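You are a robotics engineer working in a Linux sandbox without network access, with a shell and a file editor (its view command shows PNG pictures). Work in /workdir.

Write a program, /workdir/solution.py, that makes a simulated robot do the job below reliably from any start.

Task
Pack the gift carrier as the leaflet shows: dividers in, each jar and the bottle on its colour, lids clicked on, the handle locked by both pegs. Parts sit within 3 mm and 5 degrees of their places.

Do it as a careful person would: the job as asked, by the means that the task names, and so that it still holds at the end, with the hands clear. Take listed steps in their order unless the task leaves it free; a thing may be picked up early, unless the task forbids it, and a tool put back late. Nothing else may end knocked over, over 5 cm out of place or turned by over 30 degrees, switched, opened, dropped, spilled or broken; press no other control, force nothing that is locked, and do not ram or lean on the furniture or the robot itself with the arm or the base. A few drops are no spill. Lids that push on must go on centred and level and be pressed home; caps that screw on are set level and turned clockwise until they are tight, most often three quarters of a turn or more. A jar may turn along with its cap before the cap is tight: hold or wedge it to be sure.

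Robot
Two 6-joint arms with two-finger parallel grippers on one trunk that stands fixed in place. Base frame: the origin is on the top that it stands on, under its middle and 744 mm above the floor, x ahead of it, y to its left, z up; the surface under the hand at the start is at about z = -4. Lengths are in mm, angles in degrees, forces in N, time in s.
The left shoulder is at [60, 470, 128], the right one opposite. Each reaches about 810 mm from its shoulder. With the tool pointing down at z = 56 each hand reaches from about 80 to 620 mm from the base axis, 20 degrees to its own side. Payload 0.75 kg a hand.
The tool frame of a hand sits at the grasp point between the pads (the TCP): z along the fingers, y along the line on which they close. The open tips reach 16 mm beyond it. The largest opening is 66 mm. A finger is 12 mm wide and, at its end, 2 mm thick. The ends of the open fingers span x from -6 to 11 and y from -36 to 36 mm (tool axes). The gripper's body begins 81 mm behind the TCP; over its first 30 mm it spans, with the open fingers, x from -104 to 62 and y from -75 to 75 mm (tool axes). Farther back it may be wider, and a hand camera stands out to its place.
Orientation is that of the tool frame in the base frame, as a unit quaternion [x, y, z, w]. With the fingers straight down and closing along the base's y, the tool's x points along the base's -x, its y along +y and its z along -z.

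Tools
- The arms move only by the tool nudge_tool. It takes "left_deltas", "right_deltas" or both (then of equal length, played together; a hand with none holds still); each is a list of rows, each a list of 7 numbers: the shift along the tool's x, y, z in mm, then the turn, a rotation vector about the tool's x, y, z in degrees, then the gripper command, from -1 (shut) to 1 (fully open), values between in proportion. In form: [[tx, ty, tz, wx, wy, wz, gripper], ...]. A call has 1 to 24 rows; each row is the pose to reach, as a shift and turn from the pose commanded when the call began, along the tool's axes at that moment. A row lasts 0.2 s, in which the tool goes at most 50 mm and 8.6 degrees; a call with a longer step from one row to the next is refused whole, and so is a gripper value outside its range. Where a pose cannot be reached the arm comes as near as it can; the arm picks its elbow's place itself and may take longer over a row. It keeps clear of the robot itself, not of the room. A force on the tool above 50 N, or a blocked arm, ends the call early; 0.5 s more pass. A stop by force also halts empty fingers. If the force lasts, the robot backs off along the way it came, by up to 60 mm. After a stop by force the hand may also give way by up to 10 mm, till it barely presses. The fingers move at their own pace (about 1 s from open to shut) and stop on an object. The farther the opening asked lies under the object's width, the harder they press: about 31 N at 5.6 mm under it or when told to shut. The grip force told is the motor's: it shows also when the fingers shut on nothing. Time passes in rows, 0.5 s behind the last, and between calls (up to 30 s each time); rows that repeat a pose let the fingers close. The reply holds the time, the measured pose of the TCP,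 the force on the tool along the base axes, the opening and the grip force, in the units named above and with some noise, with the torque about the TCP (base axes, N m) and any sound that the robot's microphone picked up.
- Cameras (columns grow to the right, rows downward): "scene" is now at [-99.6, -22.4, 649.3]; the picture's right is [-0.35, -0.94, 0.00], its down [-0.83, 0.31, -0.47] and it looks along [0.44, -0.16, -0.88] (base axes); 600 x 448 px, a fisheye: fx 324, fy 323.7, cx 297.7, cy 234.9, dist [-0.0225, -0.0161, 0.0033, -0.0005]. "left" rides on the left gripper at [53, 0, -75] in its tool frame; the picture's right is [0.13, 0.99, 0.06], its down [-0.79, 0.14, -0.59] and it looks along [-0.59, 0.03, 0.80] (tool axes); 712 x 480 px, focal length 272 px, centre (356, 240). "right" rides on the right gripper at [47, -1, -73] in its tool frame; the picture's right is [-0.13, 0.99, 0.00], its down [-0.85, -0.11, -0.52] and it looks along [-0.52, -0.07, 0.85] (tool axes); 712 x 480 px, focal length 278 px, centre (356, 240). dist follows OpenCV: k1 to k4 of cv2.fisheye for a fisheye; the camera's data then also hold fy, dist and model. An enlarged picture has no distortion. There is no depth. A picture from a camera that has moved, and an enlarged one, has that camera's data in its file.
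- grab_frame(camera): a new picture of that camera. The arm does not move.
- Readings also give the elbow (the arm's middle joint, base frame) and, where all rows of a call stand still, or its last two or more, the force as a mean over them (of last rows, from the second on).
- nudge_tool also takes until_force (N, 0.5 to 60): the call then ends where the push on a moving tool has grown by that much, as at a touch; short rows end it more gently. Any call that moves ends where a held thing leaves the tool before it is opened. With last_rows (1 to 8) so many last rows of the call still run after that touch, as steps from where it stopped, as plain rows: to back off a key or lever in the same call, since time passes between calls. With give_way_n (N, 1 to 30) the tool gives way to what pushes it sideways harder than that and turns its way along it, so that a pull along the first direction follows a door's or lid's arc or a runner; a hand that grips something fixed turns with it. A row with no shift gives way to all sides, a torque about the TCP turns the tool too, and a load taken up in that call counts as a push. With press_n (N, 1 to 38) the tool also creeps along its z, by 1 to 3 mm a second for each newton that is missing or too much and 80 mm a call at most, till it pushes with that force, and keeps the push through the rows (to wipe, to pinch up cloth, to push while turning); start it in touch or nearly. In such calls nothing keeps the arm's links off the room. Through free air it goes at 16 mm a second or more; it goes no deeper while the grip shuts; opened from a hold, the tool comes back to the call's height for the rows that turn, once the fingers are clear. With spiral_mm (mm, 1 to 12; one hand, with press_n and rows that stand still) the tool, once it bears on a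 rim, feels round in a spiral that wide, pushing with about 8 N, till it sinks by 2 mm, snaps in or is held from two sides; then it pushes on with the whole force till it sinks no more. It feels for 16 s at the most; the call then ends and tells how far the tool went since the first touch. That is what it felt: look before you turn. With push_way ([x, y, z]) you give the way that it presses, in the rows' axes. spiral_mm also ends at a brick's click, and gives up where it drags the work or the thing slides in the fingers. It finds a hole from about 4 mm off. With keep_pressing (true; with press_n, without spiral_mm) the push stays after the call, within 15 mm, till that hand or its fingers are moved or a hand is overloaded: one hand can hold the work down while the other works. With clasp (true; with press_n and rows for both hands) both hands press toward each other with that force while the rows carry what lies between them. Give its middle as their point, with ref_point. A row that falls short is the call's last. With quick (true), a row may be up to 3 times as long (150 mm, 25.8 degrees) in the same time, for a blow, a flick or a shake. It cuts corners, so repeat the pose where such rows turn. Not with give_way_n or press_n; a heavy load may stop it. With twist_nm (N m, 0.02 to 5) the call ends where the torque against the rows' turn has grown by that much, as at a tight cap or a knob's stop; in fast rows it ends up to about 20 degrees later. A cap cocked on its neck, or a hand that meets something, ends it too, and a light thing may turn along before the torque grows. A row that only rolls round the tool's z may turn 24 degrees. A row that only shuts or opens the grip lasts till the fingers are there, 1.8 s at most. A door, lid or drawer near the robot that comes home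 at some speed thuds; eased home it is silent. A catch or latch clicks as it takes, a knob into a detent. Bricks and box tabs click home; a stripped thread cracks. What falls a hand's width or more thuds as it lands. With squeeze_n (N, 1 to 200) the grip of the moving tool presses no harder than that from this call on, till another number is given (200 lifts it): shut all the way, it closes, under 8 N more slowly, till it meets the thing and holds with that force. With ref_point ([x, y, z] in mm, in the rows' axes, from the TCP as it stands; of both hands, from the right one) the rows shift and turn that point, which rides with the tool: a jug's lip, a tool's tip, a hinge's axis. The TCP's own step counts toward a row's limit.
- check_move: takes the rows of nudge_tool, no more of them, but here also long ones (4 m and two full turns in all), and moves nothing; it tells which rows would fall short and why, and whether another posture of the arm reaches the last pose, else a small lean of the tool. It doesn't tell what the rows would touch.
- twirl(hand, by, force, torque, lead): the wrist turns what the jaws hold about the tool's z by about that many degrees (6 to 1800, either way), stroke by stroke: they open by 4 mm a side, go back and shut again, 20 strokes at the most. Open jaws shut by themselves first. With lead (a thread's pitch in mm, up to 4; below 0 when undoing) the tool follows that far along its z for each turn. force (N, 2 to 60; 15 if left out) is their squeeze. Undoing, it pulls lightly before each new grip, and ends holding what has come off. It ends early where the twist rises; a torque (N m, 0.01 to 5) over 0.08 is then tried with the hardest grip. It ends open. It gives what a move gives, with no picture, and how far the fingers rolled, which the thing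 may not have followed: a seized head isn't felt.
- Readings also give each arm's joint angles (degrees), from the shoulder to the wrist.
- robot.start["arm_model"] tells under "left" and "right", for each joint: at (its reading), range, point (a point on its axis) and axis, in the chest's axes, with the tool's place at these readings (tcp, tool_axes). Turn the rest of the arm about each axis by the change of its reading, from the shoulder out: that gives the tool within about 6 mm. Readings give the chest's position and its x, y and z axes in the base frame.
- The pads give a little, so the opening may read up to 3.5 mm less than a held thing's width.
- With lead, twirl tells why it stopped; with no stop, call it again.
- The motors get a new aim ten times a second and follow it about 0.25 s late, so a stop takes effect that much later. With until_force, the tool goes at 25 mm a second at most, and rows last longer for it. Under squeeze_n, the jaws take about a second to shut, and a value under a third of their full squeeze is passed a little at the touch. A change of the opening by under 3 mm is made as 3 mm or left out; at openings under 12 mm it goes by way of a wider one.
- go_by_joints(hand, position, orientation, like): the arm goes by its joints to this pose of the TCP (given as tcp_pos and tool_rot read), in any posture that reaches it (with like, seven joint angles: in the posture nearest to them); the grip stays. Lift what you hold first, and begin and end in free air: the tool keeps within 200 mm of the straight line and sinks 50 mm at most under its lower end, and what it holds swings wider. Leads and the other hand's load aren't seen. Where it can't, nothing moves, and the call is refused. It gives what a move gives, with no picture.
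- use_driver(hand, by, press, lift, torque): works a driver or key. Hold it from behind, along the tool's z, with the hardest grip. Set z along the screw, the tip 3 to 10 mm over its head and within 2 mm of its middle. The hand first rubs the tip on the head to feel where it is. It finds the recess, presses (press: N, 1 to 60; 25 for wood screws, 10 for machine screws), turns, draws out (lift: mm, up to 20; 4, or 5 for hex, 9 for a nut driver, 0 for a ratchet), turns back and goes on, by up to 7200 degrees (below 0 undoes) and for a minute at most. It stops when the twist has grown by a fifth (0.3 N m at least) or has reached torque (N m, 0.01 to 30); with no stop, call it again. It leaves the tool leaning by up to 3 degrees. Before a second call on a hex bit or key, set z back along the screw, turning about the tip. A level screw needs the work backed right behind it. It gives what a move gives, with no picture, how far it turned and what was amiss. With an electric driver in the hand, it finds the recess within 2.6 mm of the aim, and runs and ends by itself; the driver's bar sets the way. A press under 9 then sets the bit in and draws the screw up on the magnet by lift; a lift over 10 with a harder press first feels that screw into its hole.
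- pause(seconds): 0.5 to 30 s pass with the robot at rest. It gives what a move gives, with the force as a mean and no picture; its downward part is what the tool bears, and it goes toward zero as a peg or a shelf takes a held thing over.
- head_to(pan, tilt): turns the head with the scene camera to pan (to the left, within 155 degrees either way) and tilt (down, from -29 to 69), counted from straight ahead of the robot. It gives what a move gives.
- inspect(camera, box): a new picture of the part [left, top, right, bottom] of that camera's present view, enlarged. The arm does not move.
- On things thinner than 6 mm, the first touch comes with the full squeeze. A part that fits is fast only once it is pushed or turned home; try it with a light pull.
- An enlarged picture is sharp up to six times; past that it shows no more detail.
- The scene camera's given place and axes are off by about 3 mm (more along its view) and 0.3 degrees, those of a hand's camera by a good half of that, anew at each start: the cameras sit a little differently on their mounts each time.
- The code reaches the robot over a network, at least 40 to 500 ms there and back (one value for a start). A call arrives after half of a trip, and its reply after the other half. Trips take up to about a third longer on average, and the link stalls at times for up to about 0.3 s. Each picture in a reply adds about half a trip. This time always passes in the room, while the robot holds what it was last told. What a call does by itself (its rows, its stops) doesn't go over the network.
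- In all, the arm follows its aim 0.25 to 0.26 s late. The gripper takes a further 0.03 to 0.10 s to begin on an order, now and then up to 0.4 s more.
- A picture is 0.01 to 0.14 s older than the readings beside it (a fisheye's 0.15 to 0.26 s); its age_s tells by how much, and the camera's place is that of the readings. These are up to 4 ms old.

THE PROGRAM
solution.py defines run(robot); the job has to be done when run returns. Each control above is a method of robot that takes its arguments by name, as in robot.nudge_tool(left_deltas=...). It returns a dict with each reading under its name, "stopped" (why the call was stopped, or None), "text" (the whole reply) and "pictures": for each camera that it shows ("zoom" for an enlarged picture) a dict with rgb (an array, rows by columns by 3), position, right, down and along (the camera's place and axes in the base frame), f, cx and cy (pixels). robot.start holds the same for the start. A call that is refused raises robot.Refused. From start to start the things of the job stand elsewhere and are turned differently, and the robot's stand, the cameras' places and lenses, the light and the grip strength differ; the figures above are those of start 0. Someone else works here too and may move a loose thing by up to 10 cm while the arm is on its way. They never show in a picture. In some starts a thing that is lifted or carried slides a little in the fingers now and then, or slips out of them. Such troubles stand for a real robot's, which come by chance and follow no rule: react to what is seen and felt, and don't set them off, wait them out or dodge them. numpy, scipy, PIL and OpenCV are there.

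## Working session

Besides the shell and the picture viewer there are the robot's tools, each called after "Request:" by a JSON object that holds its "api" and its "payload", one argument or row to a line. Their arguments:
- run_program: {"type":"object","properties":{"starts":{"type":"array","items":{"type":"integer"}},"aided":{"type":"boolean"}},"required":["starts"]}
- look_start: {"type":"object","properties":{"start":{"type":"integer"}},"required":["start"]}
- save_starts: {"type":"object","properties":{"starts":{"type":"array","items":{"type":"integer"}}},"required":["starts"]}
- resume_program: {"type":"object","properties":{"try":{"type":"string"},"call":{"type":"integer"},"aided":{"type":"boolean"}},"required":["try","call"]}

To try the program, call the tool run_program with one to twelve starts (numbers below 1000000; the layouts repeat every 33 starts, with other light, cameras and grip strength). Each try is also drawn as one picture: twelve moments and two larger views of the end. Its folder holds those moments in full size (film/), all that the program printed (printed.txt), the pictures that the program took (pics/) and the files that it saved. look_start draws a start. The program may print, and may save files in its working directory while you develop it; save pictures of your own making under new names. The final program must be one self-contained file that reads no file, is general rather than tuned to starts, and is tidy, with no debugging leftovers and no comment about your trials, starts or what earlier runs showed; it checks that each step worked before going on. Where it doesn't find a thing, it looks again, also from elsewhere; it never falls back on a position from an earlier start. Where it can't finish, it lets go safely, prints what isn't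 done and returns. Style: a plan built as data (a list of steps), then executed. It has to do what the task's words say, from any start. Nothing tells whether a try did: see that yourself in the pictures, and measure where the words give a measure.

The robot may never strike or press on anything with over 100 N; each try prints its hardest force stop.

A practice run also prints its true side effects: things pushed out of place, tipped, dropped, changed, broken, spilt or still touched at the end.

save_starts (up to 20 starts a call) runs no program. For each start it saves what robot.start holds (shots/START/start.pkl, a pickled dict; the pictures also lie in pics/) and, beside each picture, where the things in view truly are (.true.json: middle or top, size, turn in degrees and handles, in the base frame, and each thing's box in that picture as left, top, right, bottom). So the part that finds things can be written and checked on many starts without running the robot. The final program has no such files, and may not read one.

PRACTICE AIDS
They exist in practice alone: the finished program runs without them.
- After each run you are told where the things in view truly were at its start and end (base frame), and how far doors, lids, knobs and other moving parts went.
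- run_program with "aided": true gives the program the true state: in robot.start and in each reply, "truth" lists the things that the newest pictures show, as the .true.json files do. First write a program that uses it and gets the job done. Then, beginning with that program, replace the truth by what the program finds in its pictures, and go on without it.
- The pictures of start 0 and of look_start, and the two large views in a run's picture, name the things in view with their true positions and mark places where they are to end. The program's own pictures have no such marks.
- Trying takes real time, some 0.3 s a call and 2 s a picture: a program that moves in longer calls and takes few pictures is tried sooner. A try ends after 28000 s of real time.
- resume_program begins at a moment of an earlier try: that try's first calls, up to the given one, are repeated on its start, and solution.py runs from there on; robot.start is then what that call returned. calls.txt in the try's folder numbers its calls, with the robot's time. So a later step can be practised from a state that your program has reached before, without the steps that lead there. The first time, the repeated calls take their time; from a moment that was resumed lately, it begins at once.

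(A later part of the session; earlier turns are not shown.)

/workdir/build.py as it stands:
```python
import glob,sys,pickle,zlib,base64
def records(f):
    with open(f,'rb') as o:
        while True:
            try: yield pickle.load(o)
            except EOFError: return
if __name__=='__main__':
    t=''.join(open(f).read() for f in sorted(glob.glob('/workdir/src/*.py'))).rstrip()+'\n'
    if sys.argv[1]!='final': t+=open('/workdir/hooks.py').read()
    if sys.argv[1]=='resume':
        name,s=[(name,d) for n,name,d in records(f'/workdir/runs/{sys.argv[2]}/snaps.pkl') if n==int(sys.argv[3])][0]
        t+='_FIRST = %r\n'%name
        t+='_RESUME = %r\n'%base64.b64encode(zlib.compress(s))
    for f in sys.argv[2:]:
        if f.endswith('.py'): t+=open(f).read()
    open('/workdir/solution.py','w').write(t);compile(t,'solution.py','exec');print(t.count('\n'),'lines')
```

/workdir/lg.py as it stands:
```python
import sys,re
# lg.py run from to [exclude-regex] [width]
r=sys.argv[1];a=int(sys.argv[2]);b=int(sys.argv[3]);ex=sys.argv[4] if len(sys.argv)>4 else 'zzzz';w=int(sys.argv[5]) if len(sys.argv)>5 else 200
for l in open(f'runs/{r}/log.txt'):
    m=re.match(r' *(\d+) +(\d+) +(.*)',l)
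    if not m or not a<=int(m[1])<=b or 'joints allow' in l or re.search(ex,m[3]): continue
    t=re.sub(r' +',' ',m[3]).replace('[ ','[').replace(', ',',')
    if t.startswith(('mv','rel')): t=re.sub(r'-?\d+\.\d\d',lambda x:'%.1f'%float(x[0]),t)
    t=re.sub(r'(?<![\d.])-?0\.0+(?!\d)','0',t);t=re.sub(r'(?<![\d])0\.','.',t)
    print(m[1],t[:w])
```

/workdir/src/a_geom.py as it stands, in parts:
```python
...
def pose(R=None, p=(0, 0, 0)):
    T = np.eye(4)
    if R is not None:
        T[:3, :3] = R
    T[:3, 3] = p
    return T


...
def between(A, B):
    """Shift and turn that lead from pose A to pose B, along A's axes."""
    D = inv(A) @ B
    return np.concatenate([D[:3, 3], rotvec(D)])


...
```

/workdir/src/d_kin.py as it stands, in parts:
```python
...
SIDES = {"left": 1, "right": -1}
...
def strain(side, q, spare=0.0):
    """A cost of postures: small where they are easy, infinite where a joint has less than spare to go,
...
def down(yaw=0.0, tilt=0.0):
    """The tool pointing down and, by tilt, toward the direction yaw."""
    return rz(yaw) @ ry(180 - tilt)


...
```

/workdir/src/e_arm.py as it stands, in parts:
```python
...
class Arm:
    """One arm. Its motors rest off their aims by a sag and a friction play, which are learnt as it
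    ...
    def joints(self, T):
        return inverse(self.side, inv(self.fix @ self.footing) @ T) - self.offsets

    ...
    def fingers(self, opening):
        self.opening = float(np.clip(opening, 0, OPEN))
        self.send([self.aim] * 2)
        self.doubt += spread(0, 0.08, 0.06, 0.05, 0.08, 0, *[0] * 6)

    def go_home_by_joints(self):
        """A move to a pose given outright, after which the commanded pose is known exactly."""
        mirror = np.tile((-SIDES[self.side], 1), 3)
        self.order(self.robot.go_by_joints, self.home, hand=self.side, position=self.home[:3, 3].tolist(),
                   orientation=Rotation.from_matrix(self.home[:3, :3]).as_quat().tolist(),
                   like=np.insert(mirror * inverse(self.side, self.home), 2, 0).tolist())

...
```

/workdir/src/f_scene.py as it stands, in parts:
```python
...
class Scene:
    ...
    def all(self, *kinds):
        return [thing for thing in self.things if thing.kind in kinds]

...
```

```bash
cd /workdir && cp -r src tmp/src_v7 && python3 build.py dev
```

```text
2547 lines
```

Request:
{"api": "run_program", "payload": {
  "starts": [53,54,55,89,57,91,59,60,61,62],
  "aided": true
}}

```text
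start 53: the program ran to its end; ended at 1223 s after 661 calls; force stops 0; side effects: none; picture: runs/048_start53/film.png
truly, at the start (base frame, mm): gift carrier middle [255.0, 62.0, 17.0], turned -84.0 degrees; long divider middle [318.0, 293.0, 15.0], turned 91.0 degrees; short divider middle [276.0, 292.0, 15.0], turned 92.0 degrees; short divider middle [235.0, 291.0, 15.0], turned 92.0 degrees; star anise jar middle [314.0, -91.0, 26.0], turned -74.0 degrees; cinnamon jar middle [296.0, -179.0, 26.0], turned -90.0 degrees; clove jar middle [509.0, -267.0, 26.0], turned -95.0 degrees; cardamom jar middle [289.0, -285.0, 26.0], turned -157.0 degrees; coriander jar middle [376.0, -226.0, 26.0], turned -44.0 degrees; fish sauce bottle middle [389.0, -7.0, 43.0], turned -131.0 degrees; carrying handle middle [377.0, 192.0, 60.0], turned -86.0 degrees; locking peg middle [162.0, 271.0, 2.0], turned 149.0 degrees; locking peg middle [225.0, -103.0, 2.0], turned -74.0 degrees; jar lid middle [321.0, 489.0, 2.0], turned -173.0 degrees; jar lid middle [109.0, -124.0, 2.0], turned -125.0 degrees; jar lid middle [206.0, -258.0, 2.0], turned 139.0 degrees
truly, at the end (base frame, mm): gift carrier middle [255.0, 61.0, 17.0], turned -84.0 degrees; long divider middle [255.0, 61.0, 22.0], turned 96.0 degrees; short divider middle [252.0, 93.0, 22.0], turned -174.0 degrees; short divider middle [259.0, 30.0, 22.0], turned -175.0 degrees; star anise jar middle [216.0, 120.0, 36.0], turned -53.0 degrees; cinnamon jar middle [224.0, 57.0, 36.0], turned -108.0 degrees; clove jar middle [230.0, -6.0, 36.0], turned -36.0 degrees; cardamom jar middle [280.0, 125.0, 36.0], turned -106.0 degrees; coriander jar middle [293.0, 1.0, 36.0], turned -29.0 degrees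; fish sauce bottle middle [287.0, 65.0, 53.0], turned -137.0 degrees; carrying handle middle [255.0, 60.0, 68.0], turned -84.0 degrees; locking peg middle [241.0, 184.0, 22.0], turned 96.0 degrees; locking peg middle [269.0, -63.0, 22.0], turned -84.0 degrees; jar lid middle [230.0, -6.0, 66.0], turned 134.0 degrees; jar lid middle [224.0, 57.0, 66.0], turned -148.0 degrees; jar lid middle [293.0, 1.0, 66.0], turned 130.0 degrees
jar 2: the jar is not where it was seen
The carrier is packed and its handle is locked.
calls 661 cpu 101

start 54: the program ran to its end; ended at 763 s after 614 calls; force stops 0; side effects: none; picture: runs/048_start54/film.png
truly, at the start (base frame, mm): gift carrier middle [307.0, -43.0, 15.0], turned -100.0 degrees; long divider middle [370.0, 201.0, 14.0], turned 92.0 degrees; short divider middle [328.0, 200.0, 14.0], turned -88.0 degrees; short divider middle [286.0, 198.0, 14.0], turned 92.0 degrees; star anise jar middle [428.0, -228.0, 24.0], turned 25.0 degrees; cinnamon jar middle [320.0, -395.0, 24.0], turned 48.0 degrees; cardamom jar middle [409.0, -408.0, 24.0], turned -58.0 degrees; clove jar middle [262.0, -300.0, 24.0], turned -32.0 degrees; coriander jar middle [398.0, -347.0, 24.0], turned -115.0 degrees; fish sauce bottle middle [331.0, -219.0, 41.0], turned 97.0 degrees; carrying handle middle [449.0, 137.0, 58.0], turned -82.0 degrees; locking peg middle [178.0, -247.0, 0.0], turned -42.0 degrees; locking peg middle [399.0, 336.0, 0.0], turned 110.0 degrees; jar lid middle [121.0, -163.0, 0.0], turned 156.0 degrees; jar lid middle [149.0, -347.0, 0.0], turned -3.0 degrees; jar lid middle [146.0, 299.0, 0.0], turned -153.0 degrees
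truly, at the end (base frame, mm): gift carrier middle [307.0, -43.0, 15.0], turned -100.0 degrees; long divider middle [307.0, -43.0, 20.0], turned -100.0 degrees; short divider middle [302.0, -74.0, 20.0], turned -10.0 degrees; short divider middle [313.0, -12.0, 20.0], turned 169.0 degrees; star anise jar middle [287.0, 26.0, 35.0], turned 23.0 degrees; cinnamon jar middle [276.0, -36.0, 35.0], turned 68.0 degrees; cardamom jar middle [265.0, -98.0, 35.0], turned 14.0 degrees; clove jar middle [349.0, 15.0, 35.0], turned -41.0 degrees; coriander jar middle [327.0, -111.0, 35.0], turned -94.0 degrees; fish sauce bottle middle [338.0, -47.0, 51.0], turned 87.0 degrees; carrying handle middle [307.0, -43.0, 66.0], turned -100.0 degrees; locking peg middle [285.0, -165.0, 20.0], turned -100.0 degrees; locking peg middle [329.0, 80.0, 20.0], turned 80.0 degrees; jar lid middle [265.0, -98.0, 64.0], turned 130.0 degrees; jar lid middle [327.0, -111.0, 64.0], turned -104.0 degrees; jar lid middle [349.0, 15.0, 64.0], turned -58.0 degrees
The carrier is packed and its handle is locked.
calls 614 cpu 89

start 55: the program ran to its end; ended at 850 s after 680 calls; force stops 0; side effects: none; picture: runs/048_start55/film.png
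truly, at the start (base frame, mm): gift carrier middle [290.0, 36.0, 19.0], turned -97.0 degrees; long divider middle [275.0, 306.0, 18.0], turned 83.0 degrees; short divider middle [234.0, 311.0, 18.0], turned 83.0 degrees; short divider middle [193.0, 316.0, 18.0], turned 83.0 degrees; star anise jar middle [440.0, -126.0, 28.0], turned -113.0 degrees; cinnamon jar middle [293.0, -193.0, 28.0], turned 108.0 degrees; cardamom jar middle [351.0, -125.0, 28.0], turned 167.0 degrees; clove jar middle [378.0, -238.0, 28.0], turned -65.0 degrees; coriander jar middle [345.0, -355.0, 28.0], turned -38.0 degrees; fish sauce bottle middle [406.0, -336.0, 45.0], turned -94.0 degrees; carrying handle middle [435.0, 236.0, 61.0], turned -81.0 degrees; locking peg middle [257.0, -365.0, 4.0], turned 171.0 degrees; locking peg middle [389.0, 457.0, 4.0], turned 139.0 degrees; jar lid middle [105.0, -11.0, 4.0], turned -72.0 degrees; jar lid middle [125.0, -178.0, 4.0], turned 155.0 degrees; jar lid middle [316.0, 441.0, 4.0], turned 120.0 degrees
truly, at the end (base frame, mm): gift carrier middle [290.0, 36.0, 19.0], turned -97.0 degrees; long divider middle [290.0, 36.0, 24.0], turned 83.0 degrees; short divider middle [294.0, 67.0, 24.0], turned 173.0 degrees; short divider middle [286.0, 5.0, 24.0], turned -7.0 degrees; star anise jar middle [268.0, 102.0, 38.0], turned -89.0 degrees; cinnamon jar middle [259.0, 40.0, 38.0], turned 94.0 degrees; cardamom jar middle [252.0, -21.0, 38.0], turned 152.0 degrees; clove jar middle [328.0, 95.0, 38.0], turned -12.0 degrees; coriander jar middle [313.0, -30.0, 38.0], turned -30.0 degrees; fish sauce bottle middle [321.0, 32.0, 55.0], turned -86.0 degrees; carrying handle middle [290.0, 36.0, 69.0], turned -97.0 degrees; locking peg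 middle [274.0, -85.0, 24.0], turned -97.0 degrees; locking peg middle [306.0, 158.0, 24.0], turned 83.0 degrees; jar lid middle [268.0, 102.0, 67.0], turned -34.0 degrees; jar lid middle [252.0, -21.0, 67.0], turned 117.0 degrees; jar lid middle [259.0, 40.0, 67.0], turned 67.0 degrees
lid 1: the fingers did not shut on the lid
The carrier is packed and its handle is locked.
calls 680 cpu 101

start 89: the program ran to its end; ended at 829 s after 642 calls; force stops 0; side effects: none; picture: runs/048_start89/film.png
truly, at the start (base frame, mm): gift carrier middle [283.0, 41.0, 13.0], turned -93.0 degrees; long divider middle [349.0, 275.0, 12.0], turned -65.0 degrees; short divider middle [313.0, 258.0, 12.0], turned 116.0 degrees; short divider middle [278.0, 241.0, 12.0], turned 116.0 degrees; star anise jar middle [493.0, -294.0, 22.0], turned -120.0 degrees; cinnamon jar middle [374.0, -216.0, 22.0], turned -100.0 degrees; cardamom jar middle [431.0, -291.0, 22.0], turned -138.0 degrees; clove jar middle [426.0, -161.0, 22.0], turned -142.0 degrees; coriander jar middle [250.0, -283.0, 22.0], turned -127.0 degrees; fish sauce bottle middle [330.0, -155.0, 38.0], turned -100.0 degrees; carrying handle middle [447.0, 208.0, 53.0], turned -87.0 degrees; locking peg middle [119.0, -354.0, -1.0], turned -68.0 degrees; locking peg middle [279.0, 388.0, -1.0], turned 72.0 degrees; jar lid middle [213.0, -134.0, -1.0], turned -79.0 degrees; jar lid middle [162.0, -163.0, -1.0], turned -76.0 degrees; jar lid middle [117.0, 321.0, -1.0], turned 103.0 degrees
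truly, at the end (base frame, mm): gift carrier middle [283.0, 40.0, 13.0], turned -93.0 degrees; long divider middle [283.0, 40.0, 18.0], turned -93.0 degrees; short divider middle [281.0, 10.0, 18.0], turned 177.0 degrees; short divider middle [285.0, 69.0, 18.0], turned 177.0 degrees; star anise jar middle [257.0, 100.0, 32.0], turned -77.0 degrees; cinnamon jar middle [253.0, 42.0, 32.0], turned -95.0 degrees; cardamom jar middle [250.0, -16.0, 32.0], turned -118.0 degrees; clove jar middle [314.0, 98.0, 32.0], turned -122.0 degrees; coriander jar middle [309.0, -19.0, 32.0], turned -129.0 degrees; fish sauce bottle middle [312.0, 39.0, 47.0], turned -103.0 degrees; carrying handle middle [283.0, 40.0, 61.0], turned -93.0 degrees; locking peg middle [288.0, 156.0, 18.0], turned 87.0 degrees; locking peg middle [276.0, -76.0, 18.0], turned -93.0 degrees; jar lid middle [250.0, -16.0, 59.0], turned -75.0 degrees; jar lid middle [253.0, 42.0, 59.0], turned -109.0 degrees; jar lid middle [314.0, 98.0, 59.0], turned -19.0 degrees
The carrier is packed and its handle is locked.
calls 642 cpu 103

start 57: the program ran to its end; ended at 861 s after 633 calls; force stops 0; side effects: none; picture: runs/048_start57/film.png
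truly, at the start (base frame, mm): gift carrier middle [246.0, 54.0, 18.0], turned -99.0 degrees; long divider middle [309.0, 319.0, 17.0], turned 111.0 degrees; short divider middle [270.0, 303.0, 17.0], turned 111.0 degrees; short divider middle [232.0, 288.0, 17.0], turned 111.0 degrees; star anise jar middle [399.0, -322.0, 27.0], turned -80.0 degrees; cinnamon jar middle [309.0, -281.0, 27.0], turned 170.0 degrees; clove jar middle [347.0, -107.0, 27.0], turned 59.0 degrees; cardamom jar middle [278.0, -120.0, 27.0], turned -107.0 degrees; coriander jar middle [215.0, -210.0, 27.0], turned 19.0 degrees; fish sauce bottle middle [356.0, -216.0, 44.0], turned -104.0 degrees; carrying handle middle [415.0, 201.0, 61.0], turned -111.0 degrees; locking peg middle [219.0, 538.0, 3.0], turned -60.0 degrees; locking peg middle [110.0, -275.0, 3.0], turned 11.0 degrees; jar lid middle [151.0, -116.0, 3.0], turned -77.0 degrees; jar lid middle [465.0, 449.0, 3.0], turned 91.0 degrees; jar lid middle [222.0, -350.0, 3.0], turned 125.0 degrees
truly, at the end (base frame, mm): gift carrier middle [246.0, 53.0, 18.0], turned -99.0 degrees; long divider middle [246.0, 53.0, 23.0], turned 81.0 degrees; short divider middle [241.0, 22.0, 23.0], turned 171.0 degrees; short divider middle [251.0, 84.0, 23.0], turned -9.0 degrees; star anise jar middle [224.0, 120.0, 38.0], turned -59.0 degrees; cinnamon jar middle [215.0, 58.0, 38.0], turned 160.0 degrees; clove jar middle [205.0, -4.0, 38.0], turned 51.0 degrees; cardamom jar middle [286.0, 111.0, 38.0], turned -78.0 degrees; coriander jar middle [268.0, -13.0, 38.0], turned 3.0 degrees; fish sauce bottle middle [278.0, 48.0, 54.0], turned -114.0 degrees; carrying handle middle [246.0, 53.0, 69.0], turned -99.0 degrees; locking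 peg middle [265.0, 176.0, 24.0], turned 81.0 degrees; locking peg middle [226.0, -69.0, 24.0], turned -99.0 degrees; jar lid middle [215.0, 58.0, 67.0], turned -116.0 degrees; jar lid middle [205.0, -4.0, 67.0], turned 25.0 degrees; jar lid middle [268.0, -13.0, 67.0], turned 136.0 degrees
peg 2: the fingers did not shut on the peg
The carrier is packed and its handle is locked.
calls 633 cpu 87

start 91: the program ran to its end; ended at 1056 s after 683 calls; force stops 0; side effects: none; picture: runs/048_start91/film.png
truly, at the start (base frame, mm): gift carrier middle [173.0, 80.0, 13.0], turned -82.0 degrees; long divider middle [233.0, 296.0, 12.0], turned 79.0 degrees; short divider middle [196.0, 303.0, 12.0], turned 79.0 degrees; short divider middle [135.0, 311.0, 9.0], turned 80.0 degrees; star anise jar middle [255.0, -173.0, 22.0], turned -63.0 degrees; cinnamon jar middle [205.0, -370.0, 22.0], turned -77.0 degrees; clove jar middle [255.0, -112.0, 22.0], turned -104.0 degrees; cardamom jar middle [240.0, -306.0, 22.0], turned -112.0 degrees; coriander jar middle [327.0, -251.0, 22.0], turned -75.0 degrees; fish sauce bottle middle [395.0, -182.0, 37.0], turned -121.0 degrees; carrying handle middle [306.0, 194.0, 52.0], turned -94.0 degrees; locking peg middle [-42.0, 332.0, 0.0], turned 75.0 degrees; locking peg middle [344.0, 409.0, 0.0], turned 89.0 degrees; jar lid middle [72.0, -101.0, 0.0], turned -44.0 degrees; jar lid middle [62.0, -257.0, 0.0], turned -127.0 degrees; jar lid middle [16.0, -303.0, 0.0], turned 0.0 degrees
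truly, at the end (base frame, mm): gift carrier middle [173.0, 78.0, 13.0], turned -83.0 degrees; long divider middle [173.0, 78.0, 18.0], turned 97.0 degrees; short divider middle [176.0, 49.0, 18.0], turned -173.0 degrees; short divider middle [170.0, 106.0, 18.0], turned 7.0 degrees; star anise jar middle [139.0, 130.0, 31.0], turned -49.0 degrees; cinnamon jar middle [145.0, 74.0, 31.0], turned 177.0 degrees; clove jar middle [152.0, 18.0, 31.0], turned -113.0 degrees; cardamom jar middle [195.0, 137.0, 31.0], turned -60.0 degrees; coriander jar middle [208.0, 23.0, 31.0], turned -61.0 degrees; fish sauce bottle middle [202.0, 81.0, 46.0], turned -115.0 degrees; carrying handle middle [173.0, 77.0, 60.0], turned -83.0 degrees; locking peg middle [160.0, 189.0, 19.0], turned 97.0 degrees; locking peg middle [187.0, -33.0, 19.0], turned -83.0 degrees; jar lid middle [152.0, 18.0, 58.0], turned -84.0 degrees; jar lid middle [208.0, 23.0, 58.0], turned -164.0 degrees; jar lid middle [195.0, 137.0, 58.0], turned -159.0 degrees
peg 2: the peg has shifted too far in the fingers
The carrier is packed and its handle is locked.
calls 683 cpu 115

start 59: the program ran to its end; ended at 789 s after 597 calls; force stops 0; side effects: none; picture: runs/048_start59/film.png
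truly, at the start (base frame, mm): gift carrier middle [285.0, 15.0, 24.0], turned -96.0 degrees; long divider middle [300.0, 261.0, 23.0], turned 81.0 degrees; short divider middle [257.0, 268.0, 23.0], turned 81.0 degrees; short divider middle [214.0, 274.0, 23.0], turned 81.0 degrees; star anise jar middle [476.0, -294.0, 34.0], turned -96.0 degrees; cinnamon jar middle [201.0, -183.0, 34.0], turned -77.0 degrees; clove jar middle [360.0, -330.0, 34.0], turned 49.0 degrees; cardamom jar middle [241.0, -369.0, 34.0], turned 66.0 degrees; coriander jar middle [300.0, -196.0, 34.0], turned 142.0 degrees; fish sauce bottle middle [405.0, -169.0, 51.0], turned -134.0 degrees; carrying handle middle [398.0, 212.0, 68.0], turned -88.0 degrees; locking peg middle [280.0, -286.0, 9.0], turned 26.0 degrees; locking peg middle [315.0, 425.0, 9.0], turned -127.0 degrees; jar lid middle [124.0, -168.0, 8.0], turned -119.0 degrees; jar lid middle [224.0, 435.0, 8.0], turned -112.0 degrees; jar lid middle [198.0, -271.0, 8.0], turned -127.0 degrees
truly, at the end (base frame, mm): gift carrier middle [285.0, 15.0, 24.0], turned -96.0 degrees; long divider middle [285.0, 15.0, 29.0], turned 84.0 degrees; short divider middle [282.0, -17.0, 29.0], turned 174.0 degrees; short divider middle [289.0, 47.0, 29.0], turned 174.0 degrees; star anise jar middle [259.0, 82.0, 44.0], turned -64.0 degrees; cinnamon jar middle [253.0, 19.0, 44.0], turned -106.0 degrees; clove jar middle [246.0, -46.0, 44.0], turned 65.0 degrees; cardamom jar middle [325.0, 77.0, 44.0], turned -15.0 degrees; coriander jar middle [312.0, -53.0, 44.0], turned 128.0 degrees; fish sauce bottle middle [318.0, 12.0, 62.0], turned -133.0 degrees; carrying handle middle [285.0, 15.0, 77.0], turned -96.0 degrees; locking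 peg middle [272.0, -113.0, 30.0], turned -96.0 degrees; locking peg middle [299.0, 142.0, 30.0], turned 84.0 degrees; jar lid middle [253.0, 19.0, 75.0], turned -156.0 degrees; jar lid middle [325.0, 77.0, 75.0], turned -89.0 degrees; jar lid middle [246.0, -46.0, 75.0], turned -134.0 degrees
The carrier is packed and its handle is locked.
calls 597 cpu 85

start 60: the program ran to its end; ended at 1144 s after 728 calls; force stops 0; side effects: none; picture: runs/048_start60/film.png
truly, at the start (base frame, mm): gift carrier middle [236.0, -5.0, 20.0], turned -117.0 degrees; long divider middle [292.0, 219.0, 19.0], turned 60.0 degrees; short divider middle [259.0, 237.0, 19.0], turned 61.0 degrees; short divider middle [226.0, 256.0, 19.0], turned 60.0 degrees; star anise jar middle [380.0, -361.0, 28.0], turned 83.0 degrees; cinnamon jar middle [243.0, -404.0, 28.0], turned -132.0 degrees; clove jar middle [294.0, -319.0, 28.0], turned -91.0 degrees; cardamom jar middle [308.0, -259.0, 28.0], turned -99.0 degrees; coriander jar middle [403.0, -245.0, 28.0], turned -84.0 degrees; fish sauce bottle middle [229.0, -181.0, 43.0], turned -100.0 degrees; carrying handle middle [384.0, 133.0, 59.0], turned -95.0 degrees; locking peg middle [107.0, -228.0, 7.0], turned -32.0 degrees; locking peg middle [63.0, -180.0, 7.0], turned 147.0 degrees; jar lid middle [61.0, -337.0, 6.0], turned -142.0 degrees; jar lid middle [154.0, 282.0, 6.0], turned -138.0 degrees; jar lid middle [346.0, -145.0, 6.0], turned -40.0 degrees
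truly, at the end (base frame, mm): gift carrier middle [236.0, -5.0, 20.0], turned -117.0 degrees; long divider middle [237.0, -5.0, 25.0], turned 63.0 degrees; short divider middle [250.0, 20.0, 25.0], turned 153.0 degrees; short divider middle [224.0, -31.0, 25.0], turned 153.0 degrees; star anise jar middle [237.0, 58.0, 38.0], turned 177.0 degrees; cinnamon jar middle [212.0, 9.0, 38.0], turned -34.0 degrees; clove jar middle [185.0, -43.0, 38.0], turned -29.0 degrees; cardamom jar middle [288.0, 32.0, 38.0], turned -38.0 degrees; coriander jar middle [236.0, -69.0, 38.0], turned -103.0 degrees; fish sauce bottle middle [262.0, -19.0, 53.0], turned -51.0 degrees; carrying handle middle [237.0, -4.0, 66.0], turned -117.0 degrees; locking peg middle [186.0, -105.0, 25.0], turned -117.0 degrees; locking peg middle [287.0, 95.0, 25.0], turned 63.0 degrees; jar lid middle [288.0, 32.0, 64.0], turned 26.0 degrees; jar lid middle [237.0, 58.0, 64.0], turned -147.0 degrees; jar lid middle [185.0, -43.0, 64.0], turned 11.0 degrees
jar 2: the right arm was stopped: stopped in row 10 (right hand): the held thing left the tool; the commanded pose is now the measured one
peg 2: the left arm fell short of a pose
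peg 2: the left arm fell short of a pose
peg 2: the left arm fell short of a pose
peg 2: the left hand finds no clear way
peg 2: the left arm fell short of a pose
The carrier is packed and its handle is locked.
calls 728 cpu 110

start 61: the program ran to its end; ended at 984 s after 624 calls; force stops 0; side effects: none; picture: runs/048_start61/film.png
truly, at the start (base frame, mm): gift carrier middle [184.0, 24.0, 16.0], turned -95.0 degrees; long divider middle [261.0, 271.0, 15.0], turned 87.0 degrees; short divider middle [220.0, 273.0, 15.0], turned 87.0 degrees; short divider middle [178.0, 275.0, 15.0], turned 87.0 degrees; star anise jar middle [254.0, -345.0, 26.0], turned -111.0 degrees; cinnamon jar middle [176.0, -284.0, 26.0], turned -83.0 degrees; cardamom jar middle [267.0, -185.0, 26.0], turned 177.0 degrees; clove jar middle [245.0, -275.0, 26.0], turned 10.0 degrees; coriander jar middle [348.0, -220.0, 26.0], turned -62.0 degrees; fish sauce bottle middle [217.0, -136.0, 42.0], turned -132.0 degrees; carrying handle middle [324.0, 211.0, 59.0], turned -108.0 degrees; locking peg middle [58.0, 215.0, 2.0], turned -111.0 degrees; locking peg middle [72.0, 302.0, 2.0], turned 64.0 degrees; jar lid middle [33.0, -127.0, 2.0], turned -105.0 degrees; jar lid middle [20.0, -198.0, 2.0], turned 142.0 degrees; jar lid middle [148.0, -361.0, 2.0], turned 21.0 degrees
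truly, at the end (base frame, mm): gift carrier middle [185.0, 22.0, 16.0], turned -96.0 degrees; long divider middle [185.0, 22.0, 22.0], turned 84.0 degrees; short divider middle [182.0, -9.0, 22.0], turned 175.0 degrees; short divider middle [188.0, 53.0, 22.0], turned -5.0 degrees; star anise jar middle [160.0, 88.0, 36.0], turned -117.0 degrees; cinnamon jar middle [154.0, 25.0, 36.0], turned -89.0 degrees; cardamom jar middle [148.0, -37.0, 36.0], turned -152.0 degrees; clove jar middle [222.0, 82.0, 36.0], turned 4.0 degrees; coriander jar middle [210.0, -43.0, 36.0], turned -64.0 degrees; fish sauce bottle middle [215.0, 20.0, 53.0], turned -152.0 degrees; carrying handle middle [185.0, 22.0, 67.0], turned -96.0 degrees; locking peg middle [173.0, -100.0, 22.0], turned -96.0 degrees; locking peg middle [196.0, 145.0, 22.0], turned 84.0 degrees; jar lid middle [210.0, -43.0, 65.0], turned -138.0 degrees; jar lid middle [154.0, 25.0, 65.0], turned 88.0 degrees; jar lid middle [222.0, 82.0, 65.0], turned 152.0 degrees
The carrier is packed and its handle is locked.
calls 624 cpu 111

start 62: the program ran to its end; ended at 944 s after 604 calls; force stops 0; side effects: none; picture: runs/048_start62/film.png
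truly, at the start (base frame, mm): gift carrier middle [266.0, -21.0, 15.0], turned -89.0 degrees; long divider middle [271.0, 236.0, 14.0], turned 94.0 degrees; short divider middle [230.0, 233.0, 14.0], turned 94.0 degrees; short divider middle [190.0, 231.0, 14.0], turned 94.0 degrees; star anise jar middle [298.0, -348.0, 24.0], turned -157.0 degrees; cinnamon jar middle [353.0, -207.0, 24.0], turned -102.0 degrees; clove jar middle [443.0, -157.0, 24.0], turned -103.0 degrees; cardamom jar middle [463.0, -371.0, 24.0], turned -41.0 degrees; coriander jar middle [429.0, -257.0, 24.0], turned -88.0 degrees; fish sauce bottle middle [288.0, -284.0, 41.0], turned -100.0 degrees; carrying handle middle [388.0, 138.0, 57.0], turned -93.0 degrees; locking peg middle [185.0, 325.0, 1.0], turned 23.0 degrees; locking peg middle [430.0, -79.0, 1.0], turned 110.0 degrees; jar lid middle [78.0, -179.0, 1.0], turned -95.0 degrees; jar lid middle [191.0, -259.0, 1.0], turned -122.0 degrees; jar lid middle [99.0, -291.0, 1.0], turned -111.0 degrees
truly, at the end (base frame, mm): gift carrier middle [266.0, -21.0, 15.0], turned -89.0 degrees; long divider middle [266.0, -21.0, 20.0], turned 91.0 degrees; short divider middle [266.0, -52.0, 20.0], turned -179.0 degrees; short divider middle [265.0, 9.0, 20.0], turned 1.0 degrees; star anise jar middle [235.0, 40.0, 34.0], turned -170.0 degrees; cinnamon jar middle [235.0, -23.0, 34.0], turned -93.0 degrees; clove jar middle [237.0, -81.0, 34.0], turned -93.0 degrees; cardamom jar middle [297.0, 39.0, 34.0], turned -9.0 degrees; coriander jar middle [298.0, -82.0, 34.0], turned -72.0 degrees; fish sauce bottle middle [297.0, -20.0, 51.0], turned -90.0 degrees; carrying handle middle [265.0, -21.0, 65.0], turned -89.0 degrees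; locking peg middle [265.0, 100.0, 21.0], turned 91.0 degrees; locking peg middle [268.0, -141.0, 21.0], turned -89.0 degrees; jar lid middle [235.0, -23.0, 63.0], turned -138.0 degrees; jar lid middle [237.0, -81.0, 63.0], turned -135.0 degrees; jar lid middle [298.0, -82.0, 63.0], turned -154.0 degrees
The carrier is packed and its handle is locked.
calls 604 cpu 103
```

```bash
cd /workdir && python3 chk.py $(cd runs; ls -d 048_*); n=$(grep -m1 "perform peg 2" runs/048_start60/log.txt | awk '{print $1}'); python3 lg.py 048_start60 $n 730 '^fit|^scene|search_table|>recover|>perform|^fingers' 200 | cut -c1-230 | head -70
```

```text
048_start53 div 0.8 0.6 0.9 end j0.8 j0.9 j0.6 j1.0 j1.5 b1.1 h0.9 p0.9/1 p0.7/3 | true jars 0.6 0.4 1.0 2.1 0.8 1.0 tilts p4 p4 snaps 5 watches 39
048_start54 div 0.7 0.2 0.9 end j1.7 j1.4 j1.0 j0.5 j0.9 b0.9 h0.8 p0.6/7 p0.8/5 | true jars 1.2 1.2 1.2 1.3 0.7 1.3 tilts p4 p4 snaps 5 watches 37
048_start55 div 0.4 0.9 0.6 end j1.0 j0.4 j0.5 j0.6 j1.5 b0.8 h0.5 p0.3/7 p0.5/3 | true jars 0.7 0.4 0.9 1.6 0.8 0.3 tilts p4 p4 snaps 5 watches 40
048_start57 div 0.7 0.7 0.3 end j0.3 j0.3 j0.5 j0.8 j0.7 b1.1 h0.8 p0.6/7 p0.4/4 | true jars 0.6 0.3 0.2 0.9 1.3 1.3 tilts p4 p4 snaps 5 watches 36
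048_start59 div 0.8 0.7 1.1 end j0.4 j0.6 j1.0 j1.7 j1.1 b1.1 h0.9 p0.4/7 p0.5/4 | true jars 1.1 0.8 0.5 1.1 1.3 0.8 tilts p4 p4 snaps 5 watches 36
048_start60 div 0.4 0.2 0.8 end j0.3 j1.5 j0.3 j1.0 j1.1 b1.1 h0.9 p1.1/5 p0.4/5 | true jars 0.6 1.6 0.4 1.2 0.6 1.3 tilts p4 p4 snaps 5 watches 38
048_start61 div 0.7 0.5 0.8 end j0.8 j0.3 j0.7 j0.6 j0.6 b1.0 h0.9 p0.5 p0.6/4 | true jars 0.9 0.3 0.2 0.8 0.4 1.0 tilts p4 p4 snaps 5 watches 39
048_start62 div 0.7 0.4 0.2 end j1.4 j1.4 j0.5 j0.8 j1.9 b0.6 h0.5 p0.7/1 p0.7/3 | true jars 0.1 2.0 1.2 1.9 0.8 0.4 tilts p4 p4 snaps 5 watches 37
048_start89 div 0.4 0.8 1.3 end j1.2 j0.4 j0.7 j1.2 j1.5 b0.5 h0.8 p0.4/7 p0.4/4 | true jars 1.0 0.5 1.4 1.2 1.4 0.5 tilts p4 p4 snaps 5 watches 38
048_start91 div 0.2 0.5 0.4 end j0.5 j0.4 j0.3 j2.2 j0.7 b0.8 h0.8 p0.4 p0.4/4 | true jars 0.9 0.6 0.5 0.7 2.4 0.8 tilts p4 p4 snaps 5 watches 40
609 >measure peg@[185,-105,18] right
609 MEASURED peg 1.3 2.0 [-1.08 -.70 -.32] [-1.30 -.93 -1.18] seat [-111,0]
609 >take left peg@[62,-181,-1] cost 14.5 tilt 24 seat q[-95,54,45,15,59,-37]
610 mv 21 [310.0 -370.0 320.0] miss [1.1 -.1 .1] [0 .2 -.3] gap 40.0
612 mv 39 [52.6 -174.0 45.3] miss [-2.4 .6 4.8] [-.4 .1 -.4] gap 26.7
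612 >locate left peg@[62,-181,-1]
614 mv 3 [52.9 -173.5 36.0] miss [-.1 .9 -.2] [.2 0 .4] gap 26.7
615 TEXT left hand out of reach,approached as far as the arm can: row 1 (row 1: the arm would meet the robot's body; short by 7.0 mm and 0 degrees)
615 mv 3 [52.9 -173.5 20.2] miss [-.3 -.1 15.8] [-.1 0 .4] gap 26.7
615 SETBACK the left arm fell short of a pose
617 mv 38 [310.0 325.0 320.0] miss [2.6 -3.9 -5.0] [1.3 .5 .4] gap 26.7
625 >take left peg@[63,-181,-1] cost 18.0 tilt 24 seat q[-95,54,46,15,59,-36]
627 TEXT left hand out of reach,approached as far as the arm can: row 15 (row 15: the arm would meet the robot's body; short by 8.0 mm and 0 degrees)
627 mv 39 [52.9 -173.5 46.0] miss [-3.6 .3 6.3] [-.2 -.2 -.2] gap 26.7
627 SETBACK the left arm fell short of a pose
629 mv 38 [310.0 325.0 320.0] miss [4.5 -4.2 -2.0] [1.6 .6 .1] gap 26.7
637 >take left peg@[63,-181,-1] cost 18.8 tilt 28 seat q[-97,56,43,24,63,-55]
639 TEXT left hand out of reach,approached as far as the arm can: row 8 (row 8: the arm would meet the robot's body; short by 3.0 mm and 0 degrees)
639 mv 40 [51.9 -173.2 46.0] miss [-.6 11.7 87.3] [-.2 -.1 -.7] gap 26.7
639 SETBACK the left arm fell short of a pose
641 mv 34 [310.0 325.0 320.0] miss [-1.0 -3.4 -3.6] [1.1 .4 .4] gap 26.7
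649 >take left peg@[63,-181,-1] cost 20.7 tilt 40 seat q[-102,60,41,40,67,-78]
649 SETBACK the left hand finds no clear way
657 >take left peg@[63,-181,-1] cost 22.0 tilt 24 seat q[-95,54,46,15,59,-36]
659 TEXT left hand out of reach,approached as far as the arm can: row 15 (row 15: the arm would meet the robot's body; short by 7.0 mm and 0 degrees)
659 mv 39 [52.9 -173.5 46.0] miss [-3.5 -1.2 7.8] [-.4 .1 -.2] gap 26.7
659 SETBACK the left arm fell short of a pose
661 mv 38 [310.0 325.0 320.0] miss [2.3 -4.2 -.3] [2.0 -.2 .4] gap 26.7
669 >take right peg@[63,-181,-1] cost 17.2 tilt 0 [120.0,60.0] q[91,3,130,0,46,-55]
672 mv 25 [51.4 -173.7 46.0] miss [2.2 1.3 -1.0] [0 0 -.1] gap 27.0
672 >locate right peg@[63,-181,-1]
674 mv 2 [51.1 -173.5 37.1] miss [.2 -.4 .5] [-.1 .1 .1] gap 27.0
675 mv 4 [51.1 -173.5 19.2] miss [-.7 -.1 .2] [0 -.1 0] gap 27.0
677 mv 6 [50.1 -173.9 48.1] miss [-1.2 .6 -.7] [.1 .1 0] gap 14.0
677 >set_down right
679 mv 38 [120.0 73.6 31.3] miss [3.1 -1.0 -.7] [.1 -.1 0] gap 14.0
679 >watch right
681 rel [.4 3.2 12.0 .1 0 -.1] pads [-.8 -.3 2.2 .1 0 0] fix [0 0 0 0 0 0]
682 mv 4 [121.3 72.6 23.7] miss [-.8 -.2 1.6] [0 -.1 .1] gap 14.0
683 mv 5 [119.7 72.8 17.0] miss [.8 0 2.2] [.1 -.2 0] gap 14.0
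684 mv 2 [120.6 72.8 19.2] miss [-.1 0 0] [0 0 0] gap 14.0
684 >let_go right
686 mv 5 [121.1 72.6 45.9] miss [.1 .7 3.8] [.5 -.2 0] gap 22.0
686 >locate right peg@[121,60,-2]
687 >take left peg@[121,59,0] cost 8.3 tilt 20 seat q[-80,11,122,-8,27,20]
689 mv 34 [310.0 -370.0 320.0] miss [0 .7 -2.6] [-.3 .1 -.2] gap 22.0
691 mv 26 [120.8 70.3 47.0] miss [-1.6 -2.0 -1.3] [.1 0 -.2] gap 26.7
691 >locate left peg@[121,59,0]
693 mv 2 [120.5 71.4 37.4] miss [.5 .9 .1] [-.3 -.2 -.1] gap 26.7
694 mv 3 [120.5 71.4 21.4] miss [-1.5 -.4 1.3] [-.3 -.2 .1] gap 26.7
695 mv 1 [120.5 71.4 21.4] miss [-1.3 -.3 -.4] [.1 -.1 -.1] gap 26.7
696 mv 1 [120.5 71.4 21.4] miss [-.6 .6 -.7] [.3 .1 .3] gap 26.7
697 mv 1 [120.5 71.4 21.4] miss [-.6 .7 -.7] [.4 .1 .2] gap 26.7
699 mv 5 [120.1 71.6 50.9] miss [.6 0 -.9] [.3 -.1 -.1] gap 14.0
699 >pin_in left
701 mv 26 [303.7 133.1 39.1] miss [.6 -.4 .9] [-.2 0 -.1] gap 14.0
701 >watch left
704 rel [-29.8 .8 .3 -.4 -.9 .2] pads [-.6 -.1 1.8 .5 -.7 -.5] fix [-.2 -.4 -.1 0 0 0]
705 mv 3 [300.1 126.3 40.6] miss [.4 .1 -1.1] [.1 .2 .2] gap 14.0
706 mv 5 [296.1 118.3 40.6] miss [.8 .9 -.7] [.1 .2 -.5] gap 14.0
706 >watch left
709 rel [-14.5 .6 -.6 0 .9 -.4] pads [-.6 0 1.9 .6 .1 -.5] fix [-.7 -.2 -.2 0 0 0]
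710 mv 4 [292.0 110.3 40.6] miss [.2 1.9 .1] [.1 .1 -.1] gap 14.0
711 mv 2 [292.2 112.2 40.8] miss [0 .1 0] [.1 .1 -.1] gap 14.0
713 mv 4 [301.7 129.5 40.6] miss [.6 .7 -.2] [-.1 .1 -.1] gap 22.0
715 mv 9 [294.9 116.1 40.6] miss [1.2 1.9 .2] [.2 .2 .7] gap 0
716 mv 2 [300.3 126.9 40.6] miss [-1.4 .5 1.0] [0 .2 .3] gap 0
720 >measure peg@[285,96,19] left
720 MEASURED peg .6 5.5 [.15 .53 -.68] [.29 -5.45 .56] seat [111,0]
721 mv 4 [298.4 127.8 66.4] miss [-.4 -.6 -.5] [.1 .1 0] gap 40.0
```

```bash
cd /workdir && grep -n "def stand_shape" -A16 src/b_shapes.py; cat > exp/x_mast.py <<'EOF'

def run(robot):
    import pickle
    out=[];rng=np.random.default_rng(1)
    arms=[Arm(robot,s) for s in SIDES]
    for a in arms: a.go_home_by_joints()
    for arm in arms:
        arm.fingers(30);g=2*30/66-1;n=0
        while n<130:
            y=rng.uniform(-260,200)*SIDES[arm.side];z=rng.choice([10,50,130,220]);R=down(rng.uniform(0,360),rng.uniform(-40,40))
            Ts=[pose(R,(x,y,z)) for x in np.arange(170,-60,-10)]
            ok=np.isfinite(strain(arm.side,arm.joints(np.array(Ts)),0))
            if not ok[:18].all(): continue
            n+=1
            try: t=robot.check_move(**{arm.side+'_deltas':[[*between(arm.aim,T).tolist(),g] for T in Ts]})['text']
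            except robot.Refused as e: t='REFUSED '+str(e)
            out.append((arm.side,Ts,t))
    pickle.dump(out,open('probe.pkl','wb'))
    print(out[0][-1][:600])
EOF
python3 build.py final exp/x_mast.py
```

```text
286:def stand_shape():
287-    """The parts of the robot that stay where they are: the arms' feet and the camera's mast."""
288-    s = Shape()
289-    for k in (-1, 1):
290-        for x, y in ((90, 40), (66, 66), (40, 90)):
291-            s.box(60 - x, 60 + x, 470 * k - y, 470 * k + y, -10, 20)
292-        s.box(10, 110, 420 * k, 520 * k, -10, 430)
293-        s.box(-135, 125, 415 * k, 525 * k, -10, 90)
294-        s.box(20, 100, 402 * k, 538 * k, -10, 90)
295-    s.drum(56, -10, 25, flanks=False)
296-    for z in range(0, 500, 50):
297-        s.box(-60 - 0.4 * z, 38 - 0.3 * z, -36, 36, z, z + 50)
298-    return s
299-
300-
301-SHAPES = {"carrier": carrier_shape(), "long divider": long_divider_shape(), "short divider": short_divider_shape(),
302-          "rack": rack_shape(), "jar": jar_shape(), "bottle": bottle_shape(), "lid": lid_shape(),
2438 lines
```

Request:
{"api": "run_program", "payload": {
  "starts": [60],
  "aided": true
}}

```text
start 60: the program ran to its end; ended at 90 s after 264 calls; force stops 0; side effects: none; picture: runs/049_start60/film.png
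truly, at the start (base frame, mm): gift carrier middle [236.0, -5.0, 20.0], turned -117.0 degrees; long divider middle [292.0, 219.0, 19.0], turned 60.0 degrees; short divider middle [259.0, 237.0, 19.0], turned 61.0 degrees; short divider middle [226.0, 256.0, 19.0], turned 60.0 degrees; star anise jar middle [380.0, -361.0, 28.0], turned 83.0 degrees; cinnamon jar middle [243.0, -404.0, 28.0], turned -132.0 degrees; clove jar middle [294.0, -319.0, 28.0], turned -91.0 degrees; cardamom jar middle [308.0, -259.0, 28.0], turned -99.0 degrees; coriander jar middle [403.0, -245.0, 28.0], turned -84.0 degrees; fish sauce bottle middle [229.0, -181.0, 43.0], turned -100.0 degrees; carrying handle middle [384.0, 133.0, 59.0], turned -95.0 degrees; locking peg middle [107.0, -228.0, 7.0], turned -32.0 degrees; locking peg middle [63.0, -180.0, 7.0], turned 147.0 degrees; jar lid middle [61.0, -337.0, 6.0], turned -142.0 degrees; jar lid middle [154.0, 282.0, 6.0], turned -138.0 degrees; jar lid middle [346.0, -145.0, 6.0], turned -40.0 degrees
truly, at the end (base frame, mm): gift carrier middle [236.0, -5.0, 20.0], turned -117.0 degrees; long divider middle [292.0, 219.0, 19.0], turned 60.0 degrees; short divider middle [259.0, 237.0, 19.0], turned 61.0 degrees; short divider middle [226.0, 256.0, 19.0], turned 60.0 degrees; star anise jar middle [380.0, -361.0, 28.0], turned 83.0 degrees; cinnamon jar middle [243.0, -404.0, 28.0], turned -132.0 degrees; clove jar middle [294.0, -319.0, 28.0], turned -91.0 degrees; cardamom jar middle [308.0, -259.0, 28.0], turned -99.0 degrees; coriander jar middle [403.0, -245.0, 28.0], turned -84.0 degrees; fish sauce bottle middle [229.0, -181.0, 43.0], turned -100.0 degrees; carrying handle middle [384.0, 133.0, 59.0], turned -95.0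 degrees; locking peg middle [107.0, -228.0, 7.0], turned -32.0 degrees; locking peg middle [63.0, -180.0, 7.0], turned 147.0 degrees; jar lid middle [61.0, -337.0, 6.0], turned -142.0 degrees; jar lid middle [154.0, 282.0, 6.0], turned -138.0 degrees; jar lid middle [346.0, -145.0, 6.0], turned -40.0 degrees
left hand would fall short: row 13, 14, 15, 16, 17, 18, 19, 20, 21, 22, 23 (row 13: the arm would meet the robot's body; short by 4.0 mm and 0.0 degrees; no clear posture reaches the last pose from here)
```

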